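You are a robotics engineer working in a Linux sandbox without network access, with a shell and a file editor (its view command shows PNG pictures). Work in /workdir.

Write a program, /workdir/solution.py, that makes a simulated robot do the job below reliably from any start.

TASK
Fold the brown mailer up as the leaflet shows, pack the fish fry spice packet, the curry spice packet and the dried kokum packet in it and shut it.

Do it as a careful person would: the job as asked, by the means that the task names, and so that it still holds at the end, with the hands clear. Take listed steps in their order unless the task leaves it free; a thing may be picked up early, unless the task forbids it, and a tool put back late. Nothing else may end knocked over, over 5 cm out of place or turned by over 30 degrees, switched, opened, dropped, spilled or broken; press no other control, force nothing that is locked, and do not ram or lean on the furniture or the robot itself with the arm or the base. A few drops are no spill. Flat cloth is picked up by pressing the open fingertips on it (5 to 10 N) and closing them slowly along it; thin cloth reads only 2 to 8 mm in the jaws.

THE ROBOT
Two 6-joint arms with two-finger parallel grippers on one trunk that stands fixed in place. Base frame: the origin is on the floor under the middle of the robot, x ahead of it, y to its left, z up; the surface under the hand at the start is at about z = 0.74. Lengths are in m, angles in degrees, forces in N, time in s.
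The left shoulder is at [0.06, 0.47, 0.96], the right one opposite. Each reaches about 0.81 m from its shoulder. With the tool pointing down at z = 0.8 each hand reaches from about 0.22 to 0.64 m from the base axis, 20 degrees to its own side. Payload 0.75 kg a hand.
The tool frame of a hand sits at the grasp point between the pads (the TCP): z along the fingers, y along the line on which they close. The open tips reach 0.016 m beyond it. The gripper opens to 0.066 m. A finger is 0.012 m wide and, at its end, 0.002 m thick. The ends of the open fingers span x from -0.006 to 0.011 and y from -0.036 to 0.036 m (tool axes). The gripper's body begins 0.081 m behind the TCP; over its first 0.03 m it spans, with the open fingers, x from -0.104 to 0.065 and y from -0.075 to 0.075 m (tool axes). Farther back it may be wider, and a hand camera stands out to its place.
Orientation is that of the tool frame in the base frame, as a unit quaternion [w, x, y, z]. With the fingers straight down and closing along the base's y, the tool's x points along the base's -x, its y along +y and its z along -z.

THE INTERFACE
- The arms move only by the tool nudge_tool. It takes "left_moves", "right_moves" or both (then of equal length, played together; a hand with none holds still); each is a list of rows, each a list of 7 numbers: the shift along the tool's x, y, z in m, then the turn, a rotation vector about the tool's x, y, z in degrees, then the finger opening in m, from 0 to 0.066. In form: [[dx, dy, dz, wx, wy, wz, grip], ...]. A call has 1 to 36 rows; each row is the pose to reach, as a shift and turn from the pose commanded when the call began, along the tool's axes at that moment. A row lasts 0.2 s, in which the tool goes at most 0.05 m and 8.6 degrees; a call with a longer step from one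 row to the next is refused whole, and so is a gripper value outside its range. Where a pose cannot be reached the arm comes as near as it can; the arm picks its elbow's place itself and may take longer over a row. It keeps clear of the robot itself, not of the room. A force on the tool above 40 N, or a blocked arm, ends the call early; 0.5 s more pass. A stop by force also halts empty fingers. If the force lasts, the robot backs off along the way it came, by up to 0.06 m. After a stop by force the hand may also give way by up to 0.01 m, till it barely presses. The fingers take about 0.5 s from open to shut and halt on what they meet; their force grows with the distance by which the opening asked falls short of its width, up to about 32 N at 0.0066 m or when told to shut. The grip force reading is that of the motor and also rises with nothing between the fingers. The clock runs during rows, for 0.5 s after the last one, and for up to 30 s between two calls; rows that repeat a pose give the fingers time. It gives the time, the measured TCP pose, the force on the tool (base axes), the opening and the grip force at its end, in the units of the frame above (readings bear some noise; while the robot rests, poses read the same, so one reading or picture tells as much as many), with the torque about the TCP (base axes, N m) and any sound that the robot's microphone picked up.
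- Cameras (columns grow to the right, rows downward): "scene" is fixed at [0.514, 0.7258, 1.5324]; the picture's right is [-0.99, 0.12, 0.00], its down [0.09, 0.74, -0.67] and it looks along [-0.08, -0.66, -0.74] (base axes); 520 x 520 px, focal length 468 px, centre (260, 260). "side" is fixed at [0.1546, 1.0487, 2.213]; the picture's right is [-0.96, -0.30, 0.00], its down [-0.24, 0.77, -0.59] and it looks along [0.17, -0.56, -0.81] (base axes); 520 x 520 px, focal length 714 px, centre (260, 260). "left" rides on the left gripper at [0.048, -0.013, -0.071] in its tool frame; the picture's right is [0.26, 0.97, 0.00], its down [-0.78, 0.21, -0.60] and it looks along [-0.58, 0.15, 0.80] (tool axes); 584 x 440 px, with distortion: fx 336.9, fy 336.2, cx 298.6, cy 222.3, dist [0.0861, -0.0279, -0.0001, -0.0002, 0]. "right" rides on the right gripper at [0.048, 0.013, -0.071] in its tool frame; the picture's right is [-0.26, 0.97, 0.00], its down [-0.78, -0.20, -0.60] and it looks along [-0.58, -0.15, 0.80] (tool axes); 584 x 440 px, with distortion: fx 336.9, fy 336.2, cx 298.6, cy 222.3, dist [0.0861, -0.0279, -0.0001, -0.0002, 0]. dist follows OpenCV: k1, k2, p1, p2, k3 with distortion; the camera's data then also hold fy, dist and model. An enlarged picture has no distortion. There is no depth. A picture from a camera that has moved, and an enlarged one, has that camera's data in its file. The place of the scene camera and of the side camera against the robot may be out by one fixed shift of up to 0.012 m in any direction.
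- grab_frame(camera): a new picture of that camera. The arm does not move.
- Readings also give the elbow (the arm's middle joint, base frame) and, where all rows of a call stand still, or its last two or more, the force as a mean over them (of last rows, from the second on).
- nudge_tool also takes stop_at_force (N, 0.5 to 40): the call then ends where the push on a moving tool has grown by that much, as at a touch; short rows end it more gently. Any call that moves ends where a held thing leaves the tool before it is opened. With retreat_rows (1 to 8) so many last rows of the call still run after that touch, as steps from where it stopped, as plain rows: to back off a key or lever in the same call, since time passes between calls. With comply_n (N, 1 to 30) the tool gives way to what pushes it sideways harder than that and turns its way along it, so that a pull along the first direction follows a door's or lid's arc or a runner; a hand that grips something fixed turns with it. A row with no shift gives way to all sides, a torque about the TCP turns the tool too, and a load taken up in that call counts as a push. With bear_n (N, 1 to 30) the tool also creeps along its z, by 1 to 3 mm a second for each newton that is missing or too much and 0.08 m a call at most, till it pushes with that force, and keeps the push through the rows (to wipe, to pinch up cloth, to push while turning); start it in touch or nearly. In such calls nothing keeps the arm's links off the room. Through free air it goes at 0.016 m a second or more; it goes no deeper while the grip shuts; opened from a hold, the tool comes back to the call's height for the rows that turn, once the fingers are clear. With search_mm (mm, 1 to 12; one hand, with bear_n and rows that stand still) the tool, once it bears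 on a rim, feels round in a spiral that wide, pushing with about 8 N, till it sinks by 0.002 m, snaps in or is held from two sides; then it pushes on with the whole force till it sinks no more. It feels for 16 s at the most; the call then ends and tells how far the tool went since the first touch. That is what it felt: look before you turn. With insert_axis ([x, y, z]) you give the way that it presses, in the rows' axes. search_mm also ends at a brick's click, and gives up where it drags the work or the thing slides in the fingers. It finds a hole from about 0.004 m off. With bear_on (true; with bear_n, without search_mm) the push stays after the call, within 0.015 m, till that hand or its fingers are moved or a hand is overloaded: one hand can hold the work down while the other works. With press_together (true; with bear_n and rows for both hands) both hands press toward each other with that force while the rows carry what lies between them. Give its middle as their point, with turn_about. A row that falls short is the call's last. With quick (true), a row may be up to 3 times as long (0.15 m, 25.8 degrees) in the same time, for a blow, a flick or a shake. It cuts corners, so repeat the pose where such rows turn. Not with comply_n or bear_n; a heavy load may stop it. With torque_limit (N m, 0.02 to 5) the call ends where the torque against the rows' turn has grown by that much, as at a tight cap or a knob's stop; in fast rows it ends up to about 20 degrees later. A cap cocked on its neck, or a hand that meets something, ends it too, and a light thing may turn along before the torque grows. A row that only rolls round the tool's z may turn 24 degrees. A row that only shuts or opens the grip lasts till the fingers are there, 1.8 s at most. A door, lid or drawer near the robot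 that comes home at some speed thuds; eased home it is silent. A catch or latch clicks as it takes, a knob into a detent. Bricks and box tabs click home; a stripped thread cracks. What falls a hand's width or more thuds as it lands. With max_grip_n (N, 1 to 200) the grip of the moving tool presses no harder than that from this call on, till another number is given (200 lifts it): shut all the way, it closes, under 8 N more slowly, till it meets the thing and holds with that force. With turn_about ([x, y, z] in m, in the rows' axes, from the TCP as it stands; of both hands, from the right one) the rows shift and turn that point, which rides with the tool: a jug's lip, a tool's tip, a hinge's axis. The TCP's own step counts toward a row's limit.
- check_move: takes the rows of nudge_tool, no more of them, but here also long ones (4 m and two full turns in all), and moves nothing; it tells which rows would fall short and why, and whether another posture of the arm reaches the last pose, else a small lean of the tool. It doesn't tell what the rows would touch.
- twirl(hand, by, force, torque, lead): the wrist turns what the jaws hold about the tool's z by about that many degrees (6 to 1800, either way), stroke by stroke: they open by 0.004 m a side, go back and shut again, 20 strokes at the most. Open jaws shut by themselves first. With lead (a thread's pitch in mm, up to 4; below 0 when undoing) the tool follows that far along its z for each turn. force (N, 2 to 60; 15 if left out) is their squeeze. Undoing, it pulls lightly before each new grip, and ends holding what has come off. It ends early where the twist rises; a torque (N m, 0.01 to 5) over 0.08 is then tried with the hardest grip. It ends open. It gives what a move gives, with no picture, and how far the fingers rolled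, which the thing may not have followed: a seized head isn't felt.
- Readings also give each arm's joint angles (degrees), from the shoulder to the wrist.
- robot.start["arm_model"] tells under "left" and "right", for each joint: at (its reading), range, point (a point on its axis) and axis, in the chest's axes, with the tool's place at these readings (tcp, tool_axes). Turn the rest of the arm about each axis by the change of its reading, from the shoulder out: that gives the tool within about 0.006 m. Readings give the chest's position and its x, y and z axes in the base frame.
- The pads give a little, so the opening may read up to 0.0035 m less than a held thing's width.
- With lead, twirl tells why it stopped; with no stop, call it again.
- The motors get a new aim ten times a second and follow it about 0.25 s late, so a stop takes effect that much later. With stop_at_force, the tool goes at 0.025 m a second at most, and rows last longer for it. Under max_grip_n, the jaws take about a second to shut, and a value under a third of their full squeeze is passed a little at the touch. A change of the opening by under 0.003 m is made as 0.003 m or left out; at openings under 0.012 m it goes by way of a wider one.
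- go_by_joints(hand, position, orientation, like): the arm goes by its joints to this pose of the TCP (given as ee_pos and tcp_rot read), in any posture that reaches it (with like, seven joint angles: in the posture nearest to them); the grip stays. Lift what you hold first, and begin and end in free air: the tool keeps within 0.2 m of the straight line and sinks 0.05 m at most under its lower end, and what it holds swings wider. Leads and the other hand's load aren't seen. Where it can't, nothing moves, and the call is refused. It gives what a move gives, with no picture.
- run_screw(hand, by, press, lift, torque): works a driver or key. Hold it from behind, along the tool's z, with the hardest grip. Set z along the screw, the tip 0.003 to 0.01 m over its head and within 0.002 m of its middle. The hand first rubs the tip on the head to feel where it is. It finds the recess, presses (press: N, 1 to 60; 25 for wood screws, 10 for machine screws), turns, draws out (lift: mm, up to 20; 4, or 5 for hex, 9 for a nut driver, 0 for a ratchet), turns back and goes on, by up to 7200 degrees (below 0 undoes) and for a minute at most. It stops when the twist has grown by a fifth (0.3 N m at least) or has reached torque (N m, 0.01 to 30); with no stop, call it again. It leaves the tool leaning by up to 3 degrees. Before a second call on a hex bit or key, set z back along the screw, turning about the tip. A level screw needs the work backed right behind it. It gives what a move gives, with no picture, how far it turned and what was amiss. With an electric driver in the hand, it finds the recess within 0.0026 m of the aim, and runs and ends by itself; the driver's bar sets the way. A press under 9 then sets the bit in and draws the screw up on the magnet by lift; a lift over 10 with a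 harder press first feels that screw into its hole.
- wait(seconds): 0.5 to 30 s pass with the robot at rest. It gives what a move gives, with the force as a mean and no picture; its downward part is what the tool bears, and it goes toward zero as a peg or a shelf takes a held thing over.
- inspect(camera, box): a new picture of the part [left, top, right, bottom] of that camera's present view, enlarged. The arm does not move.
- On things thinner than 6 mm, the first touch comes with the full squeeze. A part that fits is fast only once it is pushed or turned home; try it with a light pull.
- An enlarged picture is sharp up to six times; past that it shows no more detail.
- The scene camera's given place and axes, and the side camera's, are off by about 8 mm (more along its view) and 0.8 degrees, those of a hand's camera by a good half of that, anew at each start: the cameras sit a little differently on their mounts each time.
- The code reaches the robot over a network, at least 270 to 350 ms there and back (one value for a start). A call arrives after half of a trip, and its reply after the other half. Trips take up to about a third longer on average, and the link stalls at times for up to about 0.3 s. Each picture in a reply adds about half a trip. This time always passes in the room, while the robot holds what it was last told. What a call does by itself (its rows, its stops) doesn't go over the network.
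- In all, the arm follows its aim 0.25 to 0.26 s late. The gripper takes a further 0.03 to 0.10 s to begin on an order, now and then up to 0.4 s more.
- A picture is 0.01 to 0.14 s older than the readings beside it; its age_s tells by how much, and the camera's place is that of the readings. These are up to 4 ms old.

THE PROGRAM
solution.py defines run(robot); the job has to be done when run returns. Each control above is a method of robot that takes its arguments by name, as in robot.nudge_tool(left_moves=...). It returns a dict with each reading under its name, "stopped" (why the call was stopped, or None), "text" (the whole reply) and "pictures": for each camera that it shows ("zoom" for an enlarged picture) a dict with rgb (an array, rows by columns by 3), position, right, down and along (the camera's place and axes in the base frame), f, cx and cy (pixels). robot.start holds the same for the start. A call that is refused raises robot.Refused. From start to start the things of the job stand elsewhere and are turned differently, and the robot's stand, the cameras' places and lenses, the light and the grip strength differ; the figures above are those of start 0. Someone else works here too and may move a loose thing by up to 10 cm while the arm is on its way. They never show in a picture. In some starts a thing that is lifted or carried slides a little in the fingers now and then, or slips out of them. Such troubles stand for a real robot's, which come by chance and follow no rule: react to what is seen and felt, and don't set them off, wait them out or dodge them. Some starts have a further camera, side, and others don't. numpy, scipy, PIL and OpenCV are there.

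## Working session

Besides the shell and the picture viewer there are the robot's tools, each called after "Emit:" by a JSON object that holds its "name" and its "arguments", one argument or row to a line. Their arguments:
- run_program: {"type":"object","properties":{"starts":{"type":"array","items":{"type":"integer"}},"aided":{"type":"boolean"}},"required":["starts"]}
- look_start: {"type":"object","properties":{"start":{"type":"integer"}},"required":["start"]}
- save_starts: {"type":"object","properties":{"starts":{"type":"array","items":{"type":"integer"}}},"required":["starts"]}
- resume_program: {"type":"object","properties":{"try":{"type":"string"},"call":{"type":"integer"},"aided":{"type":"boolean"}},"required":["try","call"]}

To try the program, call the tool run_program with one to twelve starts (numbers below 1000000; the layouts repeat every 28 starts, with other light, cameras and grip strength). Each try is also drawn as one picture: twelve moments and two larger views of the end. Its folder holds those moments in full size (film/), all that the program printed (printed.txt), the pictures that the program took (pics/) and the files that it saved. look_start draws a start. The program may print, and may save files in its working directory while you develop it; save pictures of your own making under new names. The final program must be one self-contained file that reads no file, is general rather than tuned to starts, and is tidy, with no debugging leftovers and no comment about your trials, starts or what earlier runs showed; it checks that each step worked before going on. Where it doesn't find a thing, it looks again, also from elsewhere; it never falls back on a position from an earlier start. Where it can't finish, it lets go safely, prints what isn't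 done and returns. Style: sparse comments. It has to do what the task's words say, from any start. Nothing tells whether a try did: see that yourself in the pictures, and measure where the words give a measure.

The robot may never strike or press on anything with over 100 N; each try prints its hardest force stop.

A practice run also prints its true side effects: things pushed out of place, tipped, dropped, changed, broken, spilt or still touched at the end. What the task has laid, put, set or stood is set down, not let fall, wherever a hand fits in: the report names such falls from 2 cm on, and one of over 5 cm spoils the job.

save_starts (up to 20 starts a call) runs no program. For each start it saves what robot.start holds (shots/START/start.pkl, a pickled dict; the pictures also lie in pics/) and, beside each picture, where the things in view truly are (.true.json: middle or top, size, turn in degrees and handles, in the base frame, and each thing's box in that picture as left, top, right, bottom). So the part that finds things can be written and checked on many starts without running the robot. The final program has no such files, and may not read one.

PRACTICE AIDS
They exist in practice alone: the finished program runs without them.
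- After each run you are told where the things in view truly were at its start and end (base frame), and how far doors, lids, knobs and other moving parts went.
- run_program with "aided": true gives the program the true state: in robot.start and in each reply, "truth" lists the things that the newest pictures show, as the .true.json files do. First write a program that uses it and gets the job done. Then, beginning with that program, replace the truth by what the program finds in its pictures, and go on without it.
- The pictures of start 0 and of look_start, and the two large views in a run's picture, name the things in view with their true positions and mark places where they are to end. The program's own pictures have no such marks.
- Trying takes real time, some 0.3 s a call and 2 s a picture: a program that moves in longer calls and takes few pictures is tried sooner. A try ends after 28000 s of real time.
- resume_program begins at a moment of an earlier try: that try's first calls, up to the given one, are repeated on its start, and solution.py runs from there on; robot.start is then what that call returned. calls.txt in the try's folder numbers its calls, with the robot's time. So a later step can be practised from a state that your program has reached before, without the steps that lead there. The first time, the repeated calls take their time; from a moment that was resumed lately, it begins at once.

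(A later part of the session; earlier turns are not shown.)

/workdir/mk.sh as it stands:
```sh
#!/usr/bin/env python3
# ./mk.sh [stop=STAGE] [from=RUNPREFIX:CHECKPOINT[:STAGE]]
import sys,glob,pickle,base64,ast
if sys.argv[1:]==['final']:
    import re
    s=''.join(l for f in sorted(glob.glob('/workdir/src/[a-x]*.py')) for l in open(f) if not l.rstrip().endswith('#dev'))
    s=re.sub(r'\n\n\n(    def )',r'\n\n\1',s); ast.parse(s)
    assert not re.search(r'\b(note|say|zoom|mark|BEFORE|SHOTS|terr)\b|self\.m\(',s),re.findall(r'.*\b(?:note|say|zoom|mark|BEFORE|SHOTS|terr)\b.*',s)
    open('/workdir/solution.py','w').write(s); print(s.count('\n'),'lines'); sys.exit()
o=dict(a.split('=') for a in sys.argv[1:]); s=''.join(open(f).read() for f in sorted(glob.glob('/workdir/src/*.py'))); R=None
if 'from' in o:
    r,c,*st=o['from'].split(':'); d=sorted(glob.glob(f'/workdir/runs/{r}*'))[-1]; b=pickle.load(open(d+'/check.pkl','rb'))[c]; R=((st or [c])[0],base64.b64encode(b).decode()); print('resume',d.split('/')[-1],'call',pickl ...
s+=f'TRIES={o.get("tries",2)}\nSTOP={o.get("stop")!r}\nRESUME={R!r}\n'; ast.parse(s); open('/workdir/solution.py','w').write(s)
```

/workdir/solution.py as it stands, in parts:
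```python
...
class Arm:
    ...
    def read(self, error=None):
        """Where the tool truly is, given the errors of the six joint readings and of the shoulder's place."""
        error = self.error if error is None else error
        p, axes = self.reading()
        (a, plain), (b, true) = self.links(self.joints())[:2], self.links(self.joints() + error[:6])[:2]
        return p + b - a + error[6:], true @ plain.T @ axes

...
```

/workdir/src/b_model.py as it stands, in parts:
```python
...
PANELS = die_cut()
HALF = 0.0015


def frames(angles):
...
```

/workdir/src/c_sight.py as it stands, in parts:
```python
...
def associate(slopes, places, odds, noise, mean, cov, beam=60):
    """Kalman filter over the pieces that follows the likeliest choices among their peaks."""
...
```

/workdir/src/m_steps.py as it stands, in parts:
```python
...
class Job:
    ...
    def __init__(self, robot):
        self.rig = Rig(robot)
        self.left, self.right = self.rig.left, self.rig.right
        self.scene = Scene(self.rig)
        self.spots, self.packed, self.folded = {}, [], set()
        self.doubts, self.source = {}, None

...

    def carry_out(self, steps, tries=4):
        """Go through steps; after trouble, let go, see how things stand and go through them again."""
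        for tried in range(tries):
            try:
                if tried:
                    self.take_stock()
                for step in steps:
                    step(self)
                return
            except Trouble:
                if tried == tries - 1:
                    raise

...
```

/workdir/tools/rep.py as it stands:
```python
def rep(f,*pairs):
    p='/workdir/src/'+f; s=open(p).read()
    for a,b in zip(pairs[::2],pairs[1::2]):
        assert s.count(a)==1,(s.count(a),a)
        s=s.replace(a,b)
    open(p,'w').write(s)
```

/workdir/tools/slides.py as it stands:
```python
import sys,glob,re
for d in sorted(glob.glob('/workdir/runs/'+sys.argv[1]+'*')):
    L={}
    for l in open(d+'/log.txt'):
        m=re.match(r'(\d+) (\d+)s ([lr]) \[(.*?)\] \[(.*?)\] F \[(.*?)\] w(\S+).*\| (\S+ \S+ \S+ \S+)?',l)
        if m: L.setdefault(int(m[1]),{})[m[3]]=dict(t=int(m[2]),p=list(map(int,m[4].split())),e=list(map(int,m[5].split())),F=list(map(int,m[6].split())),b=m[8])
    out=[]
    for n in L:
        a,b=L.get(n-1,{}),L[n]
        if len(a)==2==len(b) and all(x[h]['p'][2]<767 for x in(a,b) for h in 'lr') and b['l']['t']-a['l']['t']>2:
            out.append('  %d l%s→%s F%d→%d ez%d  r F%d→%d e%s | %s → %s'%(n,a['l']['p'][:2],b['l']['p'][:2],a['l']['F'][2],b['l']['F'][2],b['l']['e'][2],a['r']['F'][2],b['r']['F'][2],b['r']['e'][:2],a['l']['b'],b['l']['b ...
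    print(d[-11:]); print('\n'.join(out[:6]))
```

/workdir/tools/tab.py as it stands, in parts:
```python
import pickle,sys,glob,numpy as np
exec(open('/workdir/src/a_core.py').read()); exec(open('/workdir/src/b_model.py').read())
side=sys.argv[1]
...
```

```bash
cd /workdir && cat src/c_sight.py src/d_packets.py
```

```text
# ---------------------------------------------------------------- fitting shapes to pictures

class Picture:
    """A camera picture as brightness and warmth of colour, with the dark robot masked out."""

    def __init__(self, shot):
        self.rgb = shot['rgb']
        self.place = np.array(shot['position'], float)
        self.axes = np.column_stack([shot['right'], shot['down'], shot['along']])
        self.focal = np.array([shot['f'], shot.get('fy', shot['f'])])
        self.centre = np.array([shot['cx'], shot['cy']]) - 0.5
        self.bend = shot.get('dist', (0, 0))[:2]
        self.logs = np.log(cv2.GaussianBlur(self.rgb.astype(np.float32), (0, 0), 0.7) + 4)
        self.light = self.logs.mean(2)
        self.warm = self.logs[..., 0] - self.logs[..., 2]
        tint = np.maximum(0, cv2.GaussianBlur(self.warm, (0, 0), 2) - np.percentile(self.warm, 20) - 0.05)
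        dark = (self.light + 3 * tint < np.percentile(self.light, 75) - 0.9).astype(np.uint8)
        dark = cv2.morphologyEx(dark, cv2.MORPH_OPEN, np.ones((7, 7)))
        self.free = 1 - cv2.dilate(dark, np.ones((9, 9))).astype(np.float32)

    def pixels(self, points):
        """Where points given in the camera's axes appear."""
        flat = points[..., :2] / np.maximum(points[..., 2:], 1e-3)
        square = np.minimum((flat ** 2).sum(-1, keepdims=True), 1.5)
        return flat * (1 + self.bend[0] * square + self.bend[1] * square ** 2) * self.focal + self.centre

    def hide(self, points):
        """Mask out a solid whose corners are given in the camera's axes."""
        hull = cv2.convexHull(self.pixels(points).round().astype(np.int32))
        cv2.fillConvexPoly(self.free, hull, 0)
        cv2.polylines(self.free, [hull], True, 0, 7)

    def sample(self, layer, pixels):
        flat = pixels.reshape(len(pixels), -1, 2).astype(np.float32)
        values = cv2.remap(layer, flat[..., 0], flat[..., 1], cv2.INTER_LINEAR)
        return values.reshape(pixels.shape[:-1] + layer.shape[2:])

    def across(self, ends, normals, offsets, *layers):
        """Mean profiles of the layers across line pieces."""
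        line = ends[:, :1] + (ends[:, 1:] - ends[:, :1]) * np.linspace(0, 1, 9)[:, None]
        grid = line[:, :, None] + (offsets[..., None] * normals[:, None])[:, None]
        return [self.sample(layer, grid).mean(1) for layer in layers]


def drop(profiles, width):
    """Height of a downward step at each place of the profiles."""
    return -2.5 * width * gaussian_filter1d(profiles, width, axis=1, order=1)


def dip(profiles, width):
    return 2.8 * width ** 2 * gaussian_filter1d(profiles, width, axis=1, order=2)


def peaks(scores, offsets, count=5):
    """Offsets and heights of each profile's highest peaks."""
    before, here, after = scores[:, :-2], scores[:, 1:-1], scores[:, 2:]
    heights = np.where((here > before) & (here >= after) & (before > 0) & (after > 0), here, 0)
    places = offsets[:, 1:-1] + (offsets[:, 1:2] - offsets[:, :1]) * (before - after) / np.minimum(
        2 * (before - 2 * here + after), -1e-6)
    best = np.argsort(-heights, 1)[:, :count]
    return np.take_along_axis(places, best, 1), np.take_along_axis(heights, best, 1)


def associate(slopes, places, odds, noise, mean, cov, beam=60):
    """Kalman filter over the pieces that follows the likeliest choices among their peaks."""
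    means, covs, scores = mean[None], cov[None], np.zeros(1)
    for i in np.argsort(-odds.max(1) ** 2 / (odds.sum(1) + 1)):
        gains = covs @ slopes[i]
        spread = (gains @ slopes[i] + noise[i] ** 2)[:, None]
        errors = places[i] - (means @ slopes[i])[:, None]
        options = np.log(odds[i] + 1e-9) - errors ** 2 / (2 * spread) - np.log(2 * np.pi * spread) / 2
        options = np.column_stack([options, np.full(len(means), MISSED)])
        settled = spread < 4 * noise[i] ** 2
        options[settled & (options < options.max(1, keepdims=True))] = -np.inf
        options += scores[:, None]
        best = np.argsort(-options.ravel())[:beam]
        parent, choice = np.divmod(best[options.ravel()[best] > options.max() - 25], options.shape[1])
        step = gains[parent] / spread[parent] * (choice < odds.shape[1])[:, None]
        means = means[parent] + step * errors[parent, choice % odds.shape[1]][:, None]
        covs = covs[parent] - step[:, :, None] * gains[parent][:, None]
        scores = options[parent, choice]
    return means[0], covs[0], scores[0]


MISSED = -0.7


def fit(picture, shape, mean, cov, limit=60, rounds=3):
    """Improve an estimate so that the shape's lines lie on those of the picture.

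    shape(x) picks line pieces and returns a function that gives their ends in the camera's axes,
    a point on the inner side of each, and a function that rates profiles across them.
    """
    x, result = mean, (mean, cov, 0.0)
    for turn in range(rounds):
        ends_at, inner, rate = shape(x)
        points = ends_at(x)
        ends = picture.pixels(points)
        middle, run = ends.mean(1), ends[:, 1] - ends[:, 0]
        length = np.linalg.norm(run, axis=1)
        normals = run[:, ::-1] * [1, -1] / (length[:, None] + 1e-9)
        normals *= np.where(((picture.pixels(inner) - middle) * normals).sum(1) > 0, -1, 1)[:, None]
        slopes = np.column_stack([((picture.pixels(ends_at(x + 1e-5 * e)).mean(1) - middle) * normals).sum(1) / 1e-5
                                  for e in np.eye(len(x))])
        doubt = np.sqrt(((slopes @ cov) * slopes).sum(1))
        reach = np.clip(3 * doubt, 5, limit) if turn < rounds - 1 else np.full(len(doubt), 5)
        spacing = np.clip(0.0008 * picture.focal[0] / np.maximum(points[:, :, 2].mean(1), 0.02), 1, 2.5)
        offsets = spacing[:, None] * np.arange(-reach.max() - 6, reach.max() + 7)
        scores, worth, noise = rate(ends, normals, offsets)
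        scores = scores * (np.abs(offsets) < (reach + 3 * spacing)[:, None])
        places, heights = peaks(scores, offsets)
        odds = worth[:, None] * np.minimum(heights, 1.3) ** 2 * np.minimum(length / 15, 1)[:, None]
        use = (points[:, :, 2].min(1) > 0.03) & (length > 4) & (odds.max(1) > 0.5)
        if not use.any():
            break
        step, after, score = associate(slopes[use], places[use], odds[use], (noise * spacing)[use], mean - x, cov)
        picture.shown = ends, normals, use, places, odds, slopes @ step  #dev
        x = x + step
        result = x, after, score
    return result


def cut_lines():
    """Short pieces of the blank's edges and creases: panel, both ends, outward direction, is a crease."""
    pieces = []
    for index, (name, (_, _, _, outline)) in enumerate(PANELS.items()):
        corners = np.array(outline)
        hinges = [(np.array(point), np.array(axis)) for other, (parent, point, axis, _) in PANELS.items()
                  if parent and name in (other, parent)]
        for a, b in zip(corners, np.roll(corners, -1, 0)):
            length = np.linalg.norm(b - a)
            way = (b - a) / length
            out = way[::-1] * [1, -1]
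            out *= np.sign(out @ (a - corners.mean(0)))
            crease = [i for i, (point, axis) in enumerate(hinges) if abs(axis @ out) < 1e-6 and abs((a - point) @ out) < 1e-3]
            if length < 0.018 or crease and (name == 'base' or crease[0] > 0):
                continue
            cuts = np.linspace(0.003, length - 0.003, max(1, round(length / 0.024)) + 1)
            pieces += [(index, [a + way * s, a + way * t], out, bool(crease)) for s, t in zip(cuts, cuts[1:])]
    base = list(PANELS).index('base')
    pieces += [(base, [(-0.009, y), (0.009, y)], (0, np.sign(y)), True) for y in (SLOT, -SLOT)]
    panel, ends, out, crease = map(np.array, zip(*pieces))
    return panel, np.pad(ends, ((0, 0), (0, 0), (0, 1))), np.pad(out, ((0, 0), (0, 1))), crease


SLOT = 0.0972
LINES = cut_lines()


def depths(rays, axes, shifts):
    """How far along the rays, in their own lengths, each panel is met."""
    result = np.full((len(PANELS), len(rays)), np.inf)
    for i, (_, _, _, outline) in enumerate(PANELS.values()):
        t = (shifts[i] @ axes[i][:, 2]) / (rays @ axes[i][:, 2] + 1e-12)
        local = ((rays * t[:, None] - shifts[i]) @ axes[i])[:, None, :2] - outline
        sides = np.roll(outline, -1, 0) - np.array(outline)
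        turns = np.sign(sides[:, 0] * local[..., 1] - sides[:, 1] * local[..., 0])
        inside = (np.abs(turns.sum(1)) == len(outline)) & (t > 0)
        result[i, inside] = t[inside]
    return result


def mailer_shape(picture, placed, angles):
    """The mailer's visible lines; placed(x) gives each panel's axes and shift in the camera's axes."""
    def shape(x):
        panel, ends, out, crease = LINES
        bend = np.clip(np.r_[0, angles(x)][panel], -100, 100) * crease
        axes, shifts = placed(x)
        middle = np.einsum('nij,nj->ni', axes[panel], ends.mean(1)) + shifts[panel]
        outward = np.einsum('nij,nj->ni', axes[panel], out)
        facing = -np.sign((axes[panel][:, :, 2] * middle).sum(1))
        distance = np.linalg.norm(middle, axis=1)
        seen = depths(middle, axes, shifts).min(0) > 1 - 0.005 / distance
        backed = np.isfinite(depths(middle + outward * 0.004, axes, shifts).min(0))
        slant = -(outward * middle).sum(1) / distance * ~crease
        mitre = UP - out * np.tan(np.radians(bend / 2))[:, None]
        pick = np.r_[np.flatnonzero(seen), np.flatnonzero(seen & (slant > 0.25))]
        cut = np.arange(len(pick)) >= seen.sum()
        side = np.where((slant[pick] > 0) & ~cut, -1, 1) * facing[pick]
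        ends = ends[pick] + (side[:, None] * HALF * mitre[pick])[:, None]
        panel, crease, backed, bent = panel[pick], crease[pick], backed[pick], np.abs(bend[pick]) > 20
        raised = (middle[pick] - shifts[0]) @ axes[0][:, 2] > 0.004

        def ends_at(y):
            axes, shifts = placed(y)
            return np.einsum('nij,nkj->nki', axes[panel], ends) + shifts[panel][:, None]

        def rate(pixels, normals, offsets):
            light, warm, free = picture.across(pixels, normals, offsets, picture.light, picture.warm, picture.free)
            outline = (1.5 * drop(warm, 1.6) - 0.5 * drop(warm, 4.5)) / 0.18
            line = dip(light, 1.8) / np.where(crease, 0.06, 0.15)[:, None]
            step = drop(light, 1.2) / 0.2
            outline = np.maximum(outline, np.maximum(step / 4, -dip(light, 1.6) / 0.25) * raised[:, None])
            scores = np.select([kind[:, None] for kind in (cut, crease & bent, crease, backed)],
                               [0.6 * step, 0.5 * line + 1.5 * np.abs(step), line, np.maximum(line, np.abs(step))], outline)
            scores = scores * (minimum_filter1d(free, 5, axis=1) > 0.8)
            return scores, np.where(crease | backed | cut, 15, 40), np.where(backed & ~crease, 1.3, 0.9)

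        return ends_at, (middle - outward * 0.004)[pick], rate
    return shape


def finger_edge(side, front, outer, back):
    """Point on one of an open finger's four long edges, so far back from its tip, in the tool's axes."""
    return [0.0075 + 0.215 * back if front else -0.002 - 0.346 * back,
            side * (0.0357 + 0.4 * back if outer else 0.033 + 0.092 * back), 0.016 - back]


def finger_shape(picture, seen):
    """The outline of the open fingers; seen(x, points) takes points from the tool's axes to the camera's."""
    ends = []
    for side in (1, -1):
        ends += [[finger_edge(side, edge, edge, back + step) for step in (0.001, 0.008)]
                 for edge in (True, False) for back in (0, 0.008, 0.016, 0.024)]
        ends += [[(x + step, side * 0.033, 0.016) for step in (0, 0.0038)] for x in (-0.001, 0.0028)]
    ends = np.array(ends)
    back = 0.02 - ends[:, :, 2].mean(1)
    inner = np.column_stack([np.full(len(ends), 0.003), np.sign(ends[:, 0, 1]) * (0.034 + 0.2 * back), 0.016 - back])

    def rate(pixels, normals, offsets):
        light, = picture.across(pixels, normals, offsets, picture.light)
        within = ((pixels > 3) & (pixels < np.array(picture.light.shape[::-1]) - 4)).all((1, 2))
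        return -drop(light, 1.0) / 0.7 * within[:, None], np.full(len(light), 60), np.full(len(light), 0.8)

    return lambda x: (lambda y: seen(y, ends), seen(x, inner), rate)


def covered(picture, axes, shifts):
    """Warmth of the unmasked pixels within the outline of panels that are given in the camera's axes."""
    mask = np.zeros(picture.free.shape, np.uint8)
    for (_, _, _, outline), turn, shift in zip(PANELS.values(), axes, shifts):
        cv2.fillConvexPoly(mask, picture.pixels(outline @ turn[:, :2].T + shift).round().astype(np.int32), 1)
    return picture.warm[(mask * picture.free > 0.5) & (picture.light > np.percentile(picture.light, 75) - 0.6)]


def find_mailer(picture, place, axes, angles, guess, shift, turn):
    """The place and turn near a guess at which the mailer's outline best matches a picture."""
    panel, ends, out, crease = LINES
    pick = ~crease | (np.abs(np.r_[0, list(angles.values())][panel]) > 20)
    turns, shifts = (np.array(a)[panel[pick]] for a in zip(*frames(angles).values()))
    layers = np.dstack([cv2.GaussianBlur(picture.warm, (0, 0), 2), picture.free])

    def rate(pose, xs, width):
        spots = np.array([(pose[0] + x, pose[1] + y, TABLE) for x in xs for y in xs]) - place
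        inner, outer = (picture.sample(layers, picture.pixels(
            (spots @ axes)[:, None] + (np.einsum('nij,nj->ni', turns, (ends.mean(1) + d * out)[pick]) + shifts)
            @ rot_z(pose[2]).T @ axes)) for d in (-width, width))
        scores = (np.clip(inner[..., 0] - outer[..., 0], -0.2, 0.2) * inner[..., 1] * outer[..., 1]).sum(1)
        return scores.max(), (*(spots[scores.argmax()] + place)[:2], pose[2])

    def best(pose, shift, turn, width):
        return sorted((rate((*pose[:2], pose[2] + yaw), np.arange(-shift, shift + 1e-6, width), width)
                       for yaw in np.arange(-turn, turn + 1, 400 * width)), reverse=True)

    return np.array(max(best(pose, 0.012, 4, 0.004)[0] for _, pose in best(guess, shift, turn, 0.012)[:4])[1])


class Scene:
    """One joint estimate of the arms' and cameras' errors, the mailer's place and its creases' angles."""

    CREASES = list(PANELS)[1:]
    ARM = [0.4, 0.4, 0.5, 2.5, 2.5, 2.5] + [0.0025] * 3 + [0.005] * 3 + [0.005] * 3
    JITTER = [0.0008] * 3 + [0.003] * 3
    POSE = slice(30, 33)

    def __init__(self, rig):
        self.rig = rig
        self.cov = np.diag(self.ARM * 2 + [1, 1, 90] + [0.2] * len(self.CREASES)) ** 2
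        self.x = np.zeros(len(self.cov))
        self.mounted, self.level, self.locked = set(), {}, set()

    @property
    def pose(self):
        return self.x[self.POSE].copy()

    @property
    def angles(self):
        return dict(zip(self.CREASES, self.x[33:]))

    def assume(self, index, value, doubt):
        self.x[index] = value
        self.cov[index] = self.cov[:, index] = 0
        self.cov[index, index] = doubt ** 2

    def expect(self, doubt, **angles):
        for name, angle in angles.items():
            self.assume(33 + self.CREASES.index(name), angle, doubt)

    def lock(self, **angles):
        self.expect(0.7, **angles)
        self.locked.update(angles)

    def expect_pose(self, pose=None, shift=0.006, turn=2.5):
        for i, (value, doubt) in enumerate(zip(self.pose if pose is None else pose, (shift, shift, turn))):
            self.assume(30 + i, value, doubt)

    def camera(self, arm, picture):
        """Functions of the estimate: the camera's place and axes in the tool's frame and in the room."""
        p, axes = arm.reading()
        place, turned = axes.T @ (picture.place - p), axes.T @ picture.axes
        first = 0 if arm.side > 0 else 15

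        def on_tool(x):
            return place + x[first + 9:first + 12], rot(x[first + 12:first + 15]) @ turned

        def in_room(x):
            (p, axes), (c, view) = arm.read(x[first:first + 9]), on_tool(x)
            jitter = np.r_[x[len(self.x):], np.zeros(6)]
            return p + axes @ c + jitter[:3], rot(jitter[3:6]) @ axes @ view

        return on_tool, in_room

    def snap(self, arm):
        """Take a picture with the fingers open; the first ones also show how the camera sits on the hand."""
        picture = Picture(self.rig.robot.grab_frame(camera=arm.name)['pictures'][arm.name])
        on_tool, in_room = self.camera(arm, picture)

        def seen(x, points):
            place, axes = on_tool(x)
            return (points - place) @ axes

        if arm not in self.mounted:
            x, cov, score = fit(picture, finger_shape(picture, seen), self.x, self.cov)
            note(f'fingers {score:.0f}')  #dev
            if score > 25:
                self.x, self.cov = x, cov
                self.mounted.add(arm)
        for side in (1, -1):
            picture.hide(seen(self.x, np.array([finger_edge(side, front, outer, back) for front in (True, False)
                                                for outer in (True, False) for back in (0, 0.055)])))
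        self.latest = picture, in_room
        return self.latest

    def packet(self, name, height):
        """Fit a packet to the latest picture."""
        picture, in_room = self.latest
        return find_packet(picture, *in_room(self.x), name, height)

    def loosen(self):
        """Allow for the mailer having shifted and its raised panels having settled."""
        raised = [name not in self.locked and on(self.angles, name, *np.mean(PANELS[name][3], 0))[2] > 0.004
                  for name in self.CREASES]
        self.cov += np.diag(np.r_[np.zeros(30), 0.003, 0.003, 1, 3 * np.array(raised)]) ** 2

    def look(self, arm, shift=0.11, turn=28, trust=0, **guesses):
        """Fit the mailer to a new picture from this hand, and tell whether it was made out.

        It may have gone by shift and turn. Guesses give for some creases a row of angles to start from;
        the last of them is the likeliest, and is favoured by trust.
        """
        picture, in_room = self.snap(arm)
        n, fits, before = len(self.x), [], (self.x, self.cov)

        def placed(x):
            place, axes = in_room(x)
            yaw, origin = rot_z(x[32]), np.array([x[30], x[31], TABLE])
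            turns, shifts = map(np.array, zip(*frames(dict(zip(self.CREASES, x[33:]))).values()))
            return axes.T @ yaw @ turns, (shifts @ yaw.T + origin - place) @ axes

        BEFORE.append(dict(x=self.x.copy(), cov=self.cov.copy(), shot=len(SHOTS) - 1, guesses=dict(guesses, shift=shift, turn=turn), level=dict(self.level)))  #dev
        starts = [dict(zip(guesses, angles)) for angles in zip(*guesses.values())] or [{}]
        spot = find_mailer(picture, *in_room(self.x), {**self.angles, **starts[-1]}, self.pose, shift, turn)
        far = np.abs((spot - self.pose) / [0.005, 0.005, 2.5]).max() > 1
        for moved, angles in product((False, True) if far else (False,), starts):
            self.x, self.cov = (a.copy() for a in before)
            self.expect(9, **angles)
            if moved:
                self.expect_pose(spot, 0.02, 3)
            x, cov, score = fit(picture, mailer_shape(picture, placed, lambda x: x[33:n]), np.r_[self.x, np.zeros(6)],
                                block_diag(self.cov, np.diag(self.JITTER) ** 2), 25 if moved else 60)
            warmth = covered(picture, *placed(x))
            card = np.clip((warmth - self.level.get(arm.name, -np.inf)) / 0.05, -1, 1).sum() / 400
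            odds = card * (arm.name in self.level) - 12 * moved + trust * (angles is starts[-1])
            fits.append((score + odds, score, x[:n], cov[:n, :n], warmth))
            fits[-1] += (getattr(picture, 'shown', None), moved)  #dev
        _, score, x, cov, warmth = max(fits, key=lambda result: result[0])[:5]
        self.scores = ['%s%.0f' % ('m' * f[-1], f[0] - max(fits, key=lambda result: result[0])[0] + score) for f in fits]  #dev
        self.picture, self.score, picture.shown, self.card = picture, score, *max(fits, key=lambda result: result[0])[5:]  #dev
        found = score >= 24
        self.x, self.cov = (x, cov) if found else before
        if found:
            self.level[arm.name] = np.percentile(warmth, 35) - 0.085
            self.rig.left.error, self.rig.right.error = x[:9], x[15:24]
        self.report(arm)  #dev
        return found


# ---------------------------------------------------------------- the packets

PACKETS = {'fish fry': (1.15, 0.1), 'curry': (0.15, 1.6), 'dried kokum': (0.45, -0.6)}
PACKET = np.array([0.1, 0.056, 0.016])
CORNERS = np.array([(x, y, z) for x in (-0.5, 0.5) for y in (-0.5, 0.5) for z in (-0.5, 0.5)]) * PACKET


def packet_outlines(picture, name, strength):
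    """Outline pixels of the largest patches that have a packet's colour."""
    chroma = -np.diff(picture.logs, axis=2)
    chroma -= np.median(chroma[picture.free > 0.5], 0)
    colour = np.array(PACKETS[name])
    along, aside = (chroma @ way / (colour @ colour) for way in (colour, colour[::-1] * [1, -1]))
    bright = picture.logs.max(2) > np.percentile(picture.light, 75) - 1.6
    mask = ((along > strength) & (np.abs(aside) < 0.4 * along) & bright).astype(np.uint8)
    mask = cv2.medianBlur(mask, 3)
    _, labels = cv2.connectedComponents(cv2.dilate(mask, np.ones((7, 7))))
    sizes = np.bincount(labels[mask > 0], minlength=1)
    for label in np.argsort(-sizes)[:3]:
        if sizes[label] > 150:
            hull = cv2.convexHull(cv2.findNonZero(mask * (labels == label)))
            filled = cv2.fillConvexPoly(np.zeros_like(mask), hull, 1)
            yield cv2.findContours(filled, cv2.RETR_EXTERNAL, cv2.CHAIN_APPROX_NONE)[0][0][:, 0].astype(float)


def find_packet(picture, place, axes, name, height):
    """A flat-lying packet's (x, y, z, yaw) and the share of its outline that fits."""
    best = None, 0
    for outline in (*packet_outlines(picture, name, 0.45), *packet_outlines(picture, name, 0.22)):
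        flat = first = (outline - picture.centre) / picture.focal
        for _ in range(3):
            flat = flat + first - (picture.pixels(np.c_[flat, np.ones(len(flat))]) - picture.centre) / picture.focal
        rays = np.c_[flat, np.ones(len(flat))] @ axes.T
        if rays[:, 2].max() > -0.2:
            continue
        ground = place + rays * ((height - place[2]) / rays[:, 2:])
        middle, sides, yaw = cv2.minAreaRect(ground[:, :2].astype(np.float32))
        if not (0.035 < max(sides) < 0.16 and 0.1 < middle[0] < 0.85 and abs(middle[1]) < 0.7):
            continue

        def misses(x):
            corners = picture.pixels((x[:3] + CORNERS @ rot_z(x[3]).T - place) @ axes)
            hull = corners[cv2.convexHull(corners.astype(np.float32), returnPoints=False)[:, 0]]
            edges = np.roll(hull, -1, 0) - hull
            lengths = np.linalg.norm(edges, axis=1)
            normals = edges[:, ::-1] * [1, -1] / lengths[:, None]
            return ((outline[:, None] - hull) * normals).sum(2).max(1) + 1, np.abs(edges).max(1).sum()

        for turn in (yaw, yaw + 90):
            x = least_squares(lambda x: np.r_[misses(x)[0], np.full(30, (x[2] - height) / 0.01)], [*middle, height, turn],
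                              x_scale=[0.001, 0.001, 0.002, 1], loss='cauchy', f_scale=1.5, max_nfev=30).x
            errors, perimeter = misses(x)
            share = (np.abs(errors) < 2.5).sum() / perimeter
            if share > best[1]:
                best = x, share
    return best
```

```bash
cd /workdir && ls runs/088_start67 runs/088_start67/film; sed -n 50,75p runs/088_start67/calls.txt | cut -c1-150; python3 tools/slides.py 088 | cut -c1-200
```

```text
runs/088_start67:
before.pkl
calls.txt
check.pkl
film
film.png
log.pkl
log.txt
notes.txt
pics
printed.txt
shots.pkl
solution.py

runs/088_start67/film:
00_0s.png
01_40s.png
02_62s.png
03_103s.png
04_130s.png
05_191s.png
06_242s.png
07_336s.png
08_418s.png
09_575s.png
10_671s.png
11_741s.png
50 96.4 s nudge_tool
51 96.8 s grab_frame
52 99.8 s nudge_tool
53 101.3 s nudge_tool
54 102.8 s nudge_tool
55 107.8 s nudge_tool
56 108.1 s inspect
57 109.8 s nudge_tool
58 112.2 s nudge_tool
59 113.7 s nudge_tool
60 116.0 s nudge_tool
61 117.7 s nudge_tool
62 118.7 s go_by_joints
63 120.6 s nudge_tool
64 121.7 s go_by_joints
65 123.3 s nudge_tool
66 123.7 s grab_frame
67 128.3 s nudge_tool
68 129.9 s nudge_tool
69 131.4 s nudge_tool
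70 136.4 s nudge_tool
71 136.7 s inspect
72 138.4 s nudge_tool
73 140.8 s nudge_tool
74 142.3 s nudge_tool
75 144.8 s nudge_tool
088_start13
  16 l[507, 229]→[470, 371] F18→5 ez0  r F18→5 e[-8, -5] | 310 157 0 -16/0 → 298 238 -1 1/0
  62 l[289, 266]→[405, 265] F13→9 ez1  r F17→6 e[2, -8] | 298 235 -1 0/0 → 385 234 -1 -3/0
088_start38
  17 l[468, 398]→[495, 361] F10→5 ez0  r F13→10 e[6, 1] | 337 225 0 17/0 → 324 238 0 1/0
  63 l[361, 460]→[470, 445] F10→9 ez0  r F15→7 e[2, -6] | 324 240 0 -1/0 → 405 232 0 -7/0
  138 l[504, 440]→[396, 463] F14→6 ez1  r F17→8 e[4, 0] | 438 221 0 -19/0 → 406 235 0 -8/0
  147 l[430, 465]→[405, 464] F15→7 ez1  r F17→9 e[-1, 0] | 405 233 0 -8/0 → 395 232 0 -6/0
088_start53
  17 l[474, 338]→[521, 372] F17→9 ez0  r F16→10 e[6, -2] | 376 140 0 28/0 → 347 230 0 2/0
  56 l[378, 445]→[468, 446] F15→8 ez-1  r F17→6 e[0, -3] | 344 224 0 1/0 → 398 232 0 -6/0
/088_start6
  16 l[572, 313]→[513, 363] F15→10 ez0  r F18→6 e[4, 0] | 376 271 0 -22/0 → 345 254 0 -1/0
  25 l[515, 370]→[512, 367] F14→8 ez0  r F16→8 e[-6, 6] | 345 254 0 -1/0 → 344 248 0 0/0
  73 l[385, 460]→[467, 443] F11→6 ez0  r F16→8 e[-1, -6] | 345 248 0 -1/0 → 402 239 0 -6/0
  137 l[455, 447]→[402, 461] F11→8 ez0  r F18→8 e[-2, -3] | 413 226 -1 -10/0 → 396 236 0 -6/0
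088_start60
  16 l[394, 407]→[479, 349] F11→4 ez1  r F15→8 e[3, 3] | 293 215 0 30/0 → 295 242 0 1/0
  54 l[290, 263]→[404, 264] F13→6 ez0  r F15→6 e[3, -8] | 291 239 -1 1/0 → 382 238 -1 -3/0
088_start61
  16 l[491, 386]→[516, 356] F11→7 ez1  r F14→9 e[5, 1] | 388 196 0 25/0 → 345 234 0 0/0
  54 l[378, 452]→[467, 444] F7→3 ez0  r F18→8 e[0, -4] | 343 232 0 0/0 → 401 231 0 -7/0
088_start62
  16 l[576, 316]→[515, 363] F18→9 ez0  r F14→8 e[4, -1] | 376 271 0 -22/0 → 344 252 0 -1/0
  25 l[515, 366]→[512, 364] F15→8 ez0  r F15→7 e[-6, 2] | 345 252 0 -1/0 → 343 246 0 0/0
  63 l[379, 454]→[468, 444] F11→10 ez1  r F17→8 e[1, -6] | 341 241 0 -1/0 → 404 238 0 -6/0
088_start63
  16 l[443, 315]→[498, 366] F13→8 ez0  r F18→5 e[-6, -2] | 330 129 0 26/0 → 316 233 0 2/0
  54 l[308, 259]→[402, 263] F14→9 ez-1  r F14→8 e[2, -6] | 313 230 -1 2/0 → 383 233 -1 -4/0
088_start64
  16 l[586, 363]→[514, 364] F13→8 ez0  r F17→12 e[2, 3] | 392 277 0 -9/0 → 336 255 0 -1/0
  25 l[520, 369]→[515, 365] F14→9 ez0  r F14→9 e[-2, 3] | 336 255 0 -1/0 → 332 249 0 0/0
  64 l[378, 451]→[469, 444] F10→6 ez0  r F15→5 e[0, -5] | 329 241 0 0/0 → 392 241 0 -6/0
088_start65
  16 l[521, 145]→[488, 346] F15→7 ez0  r F12→5 e[-7, -22] | 328 69 0 -15/0 → 314 223 0 -1/0
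  26 l[482, 369]→[482, 368] F12→7 ez0  r F12→9 e[3, 2] | 312 244 0 1/0 → 312 243 0 1/0
  64 l[297, 269]→[405, 263] F13→11 ez0  r F16→7 e[2, -9] | 310 239 -1 0/0 → 398 232 -1 -3/0
088_start66
  18 l[469, 397]→[494, 356] F15→7 ez0  r F15→8 e[6, 2] | 337 225 0 17/0 → 323 240 0 2/0
  28 l[492, 373]→[490, 368] F14→12 ez0  r F12→8 e[4, 0] | 324 245 0 1/0 → 321 242 0 1/0
  74 l[359, 453]→[470, 444] F11→6 ez0  r F16→6 e[2, -7] | 320 236 0 -1/0 → 404 234 0 -7/0
088_start67
  16 l[527, 154]→[506, 345] F15→9 ez0  r F12→7 e[-2, -28] | 342 41 0 -4/0 → 328 215 0 0/0
  55 l[360, 456]→[446, 447] F19→4 ez-2  r F15→5 e[-1, -7] | 323 239 0 1/0 → 355 235 0 4/0
  70 l[380, 454]→[449, 445] F21→3 ez-2  r F13→5 e[-3, 0] | 355 235 0 4/0 → 365 236 -1 2/0
  85 l[360, 463]→[435, 459] F22→11 ez0  r F14→6 e[-2, 1] | 365 237 0 2/0 → 388 237 0 -3/0
```

```bash
cd /workdir && ls runs/088_start67/pics | head -30; python3 - <<'E'
from PIL import Image
import glob
fs=sorted(glob.glob('/workdir/runs/088_start67/pics/*zoom*.png'))[:2]+['/workdir/runs/088_start67/film/03_103s.png']
print(fs)
ims=[Image.open(f).convert('RGB') for f in fs]
ims=[i.resize((int(i.width*560/i.height),560)) for i in ims]
W=sum(i.width for i in ims); o=Image.new('RGB',(W,560)); x=0
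for i in ims: o.paste(i,(x,0)); x+=i.width
o.save('/workdir/view/a.png'); print(o.size)
E
```

```text
000_left.json
000_left.png
000_right.json
000_right.png
000_scene.json
000_scene.png
000_side.json
000_side.png
003_left.json
003_left.png
006_left.json
006_left.png
008_left.json
008_left.png
012_right.json
012_right.png
015_right.json
015_right.png
027_left.json
027_left.png
034_left.json
034_left.png
045_left.json
045_left.png
051_left.json
051_left.png
066_left.json
066_left.png
072_zoom.json
072_zoom.png
['/workdir/runs/088_start67/pics/072_zoom.png', '/workdir/runs/088_start67/pics/091_zoom.png', '/workdir/runs/088_start67/film/03_103s.png']
(2016, 560)
```

View /workdir/view/a.png

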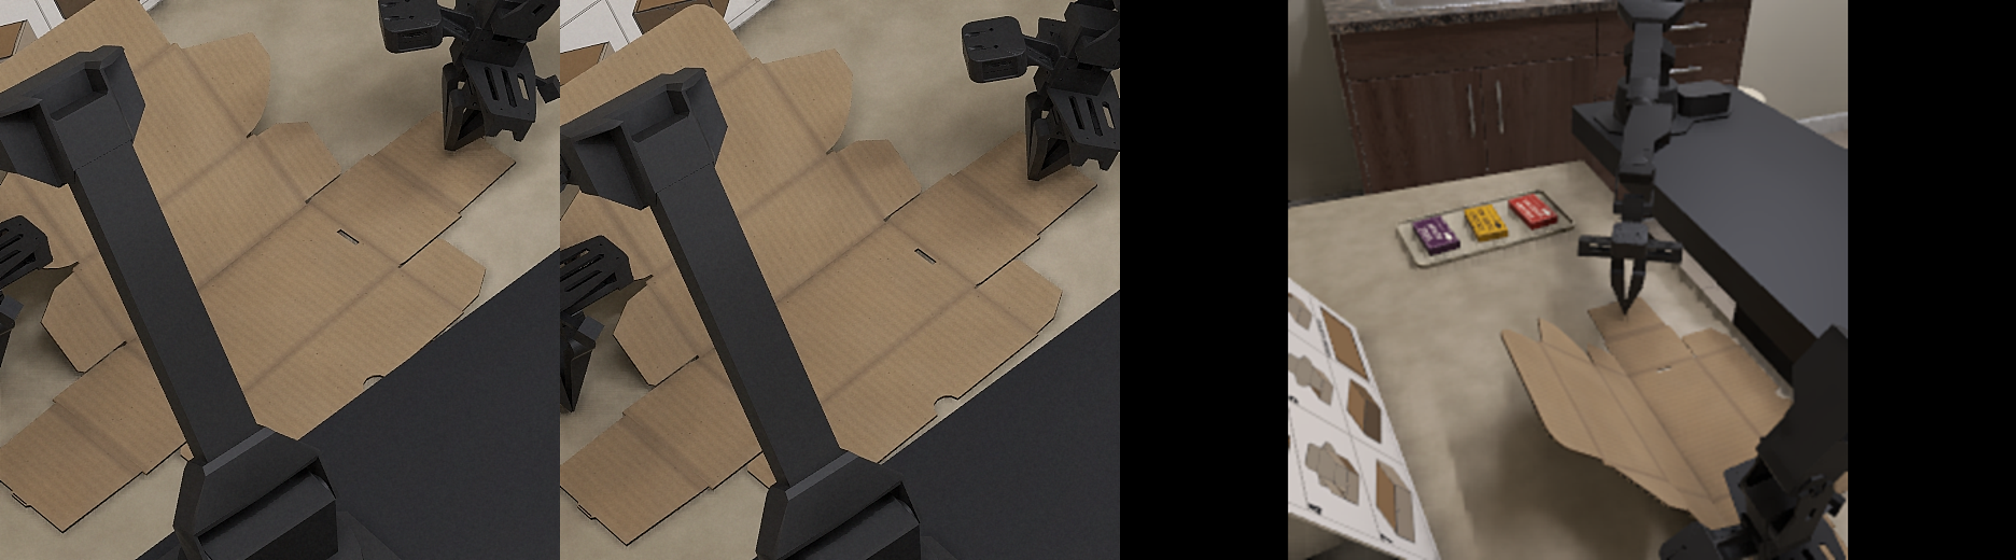

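```bash
cd /workdir && python3 - <<'E'
exec(open('/workdir/tools/rep.py').read())
rep('c_sight.py', '''    return means[0], covs[0], scores[0]


MISSED = -0.7
''', '''    return means[0], covs[0], scores[0]
''', '''def associate(slopes, places, odds, noise, mean, cov, beam=60):''', '''def associate(slopes, places, odds, noise, mean, cov, beam=60, missed=-0.7):''',
'np.full(len(means), MISSED)', 'np.full(len(means), missed)',
'SLOT = 0.0972\nLINES', 'LINES')
rep('b_model.py', 'HALF = 0.0015\n', 'HALF = 0.0015\nSLOT = 0.0972\n')
rep('m_steps.py', "self.doubts, self.source = {}, None", "self.doubts, self.source, self.held = {}, None, np.zeros(3)", 'steps, tries=4)', 'steps, tries=5)')
E
./mk.sh final; awk 'length>120{print FILENAME": "FNR": "length}' solution.py; python3 -c "
import ast,sys
t=ast.parse(open('/workdir/solution.py').read())
import collections
defs=[n.name for n in ast.walk(t) if isinstance(n,(ast.FunctionDef,ast.ClassDef))]
src=open('/workdir/solution.py').read()
import re
print([d for d in defs if len(re.findall(r'\b'+d+r'\b',src))<2])
"
```

```text
1628 lines
solution.py: 157: 125
solution.py: 159: 125
solution.py: 165: 122
solution.py: 209: 123
solution.py: 256: 121
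solution.py: 272: 125
solution.py: 486: 126
solution.py: 545: 124
solution.py: 781: 122
solution.py: 850: 128
solution.py: 1002: 125
solution.py: 1048: 127
solution.py: 1057: 144
solution.py: 1058: 126
solution.py: 1167: 121
solution.py: 1170: 129
solution.py: 1335: 123
solution.py: 1336: 139
solution.py: 1353: 123
solution.py: 1362: 128
solution.py: 1369: 122
solution.py: 1370: 124
solution.py: 1371: 127
solution.py: 1542: 131
solution.py: 1550: 130
[]
```

```bash
cd /workdir && cp solution.py /tmp/before.py && awk 'length>120{print FNR": "$0}' solution.py
```

```text
157:         """A pose for dragging with the shut fingers' tip; near the shoulder they lean back, or friction wedges them down."""
159:         axes = tool(np.degrees(np.arctan2(out[1], out[0])), np.interp(np.linalg.norm(out), (0.38, 0.5, 0.72), (-12, 14, 40)))
165:         p = point - axes @ (np.array([-0.455, 0.117 * self.side, 0.883]) * distance + [0.048, -0.013 * self.side, -0.071])
209:         self.rig.play({self: (self.sent, self.rows([self.shifted(grip=opening)], self.push, dwell=0.4))}, max_grip_n=force)
256:         pressing = {arm: (arm.aim, arm.push) for arm in (self.left, self.right) if arm not in stopped and arm.push.any()}
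272:             short = {arm: text for arm in left for key, text in self.state.items() if arm.name + ' hand out of reach' in key}
486:             crease = [i for i, (point, axis) in enumerate(hinges) if abs(axis @ out) < 1e-6 and abs((a - point) @ out) < 1e-3]
545:                                [0.6 * step, 0.5 * line + 1.5 * np.abs(step), line, np.maximum(line, np.abs(step))], outline)
781:             x = least_squares(lambda x: np.r_[misses(x)[0], np.full(30, (x[2] - height) / 0.01)], [*middle, height, turn],
850:             self.rig.go({arm: [arm.shifted(UP * (z - gap)) for z in (0.002, 0)] for arm, gap in gaps.items()}, push=-UP * force)
1002:         self.lead(self.by_wing((self.scene.angles['back'], 0, 45), (22, 7, 40), (45, 7, 30), (70, 3, 20), (100, -10, 10)), 2,
1048:         self.lead(by_ear((self.scene.angles['front'], 50), (25, 50), (50, 45), (68, 35)), 1, by_ear((45, 30), (32, 28)), 0.012)
1057:         path = [self.pushing(arm, {'front': a}, 'front', (-0.125, -0.026), np.interp(a, (4, 15, 50, 100, 146), (0, 0.013, 0.013, 0.026, 0.018)),
1058:                              (0, np.interp(a, (50, 135), (6, 28))), np.interp(a, (70, 120), (OPEN, 0.03)), 1) for a in angles]
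1167:                                             (88, 50, 25, 0.02, 0.05), (90, 65, 15, 0.05, 0.05), (90, 82, 5, OPEN, 0.036),
1170:         arm.go(*path[1:], *self.rolling(arm, (90, 120, 0, 0.056, 0.024), (90, 140, 0, 0.044, 0.024), (90, 160, 0, 0.028, 0.024)),
1335:         (p, axes, grip), = self.rolling(self.right, (min(now['rout'], 35), min(now['rtop'] + now['rin'], 20), 42, 0, 0.03))
1336:         self.roll_over(self.right, *((p + self.towards(self.right, (0, y, z)), axes, grip) for y, z in ((0.07, 0.07), (0.015, 0), (0, 0))))
1353:         """Heading, tilt and pose for taking a packet, and the pose for laying it in; None where the hand cannot get at it.
1362:         for heading, end, lean, extra in product((spot[3], spot[3] + 180), (1, -1), range(14, 32, 3), (0, 0.008, 0.016, 0.022)):
1369:             joints = [arm.solve(p + UP * z, axes) for (p, axes, _), rise in ((take, 0.05), (lay, 0.1)) for z in (0, rise)]
1370:             if all(q is not None and q[2] > 28 for q in joints) and tilt < 42 and take[0][0] - 0.11 * take[1][0, 2] > 0.255:
1371:                 cost = abs(tilt) + lean + 3000 * extra + 0.1 * abs(joints[0][5] - joints[2][5]) + 6 * max(0, 24 - joints[1][4])
1542:         return self.at(self.left, on({'back': 89, 'lid': lid}, 'lid', 0.188, 0.02, -0.004), rot_y(turn) @ tool(-90, 8, 0), OPEN, 1)
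1550:         arm.go(*(self.ridge(*station) for station in ((15, tuck, 0.025, 0.036), (28, 95, 0.032, 0.038), (38, 116, 0.036, 0.038))),
```

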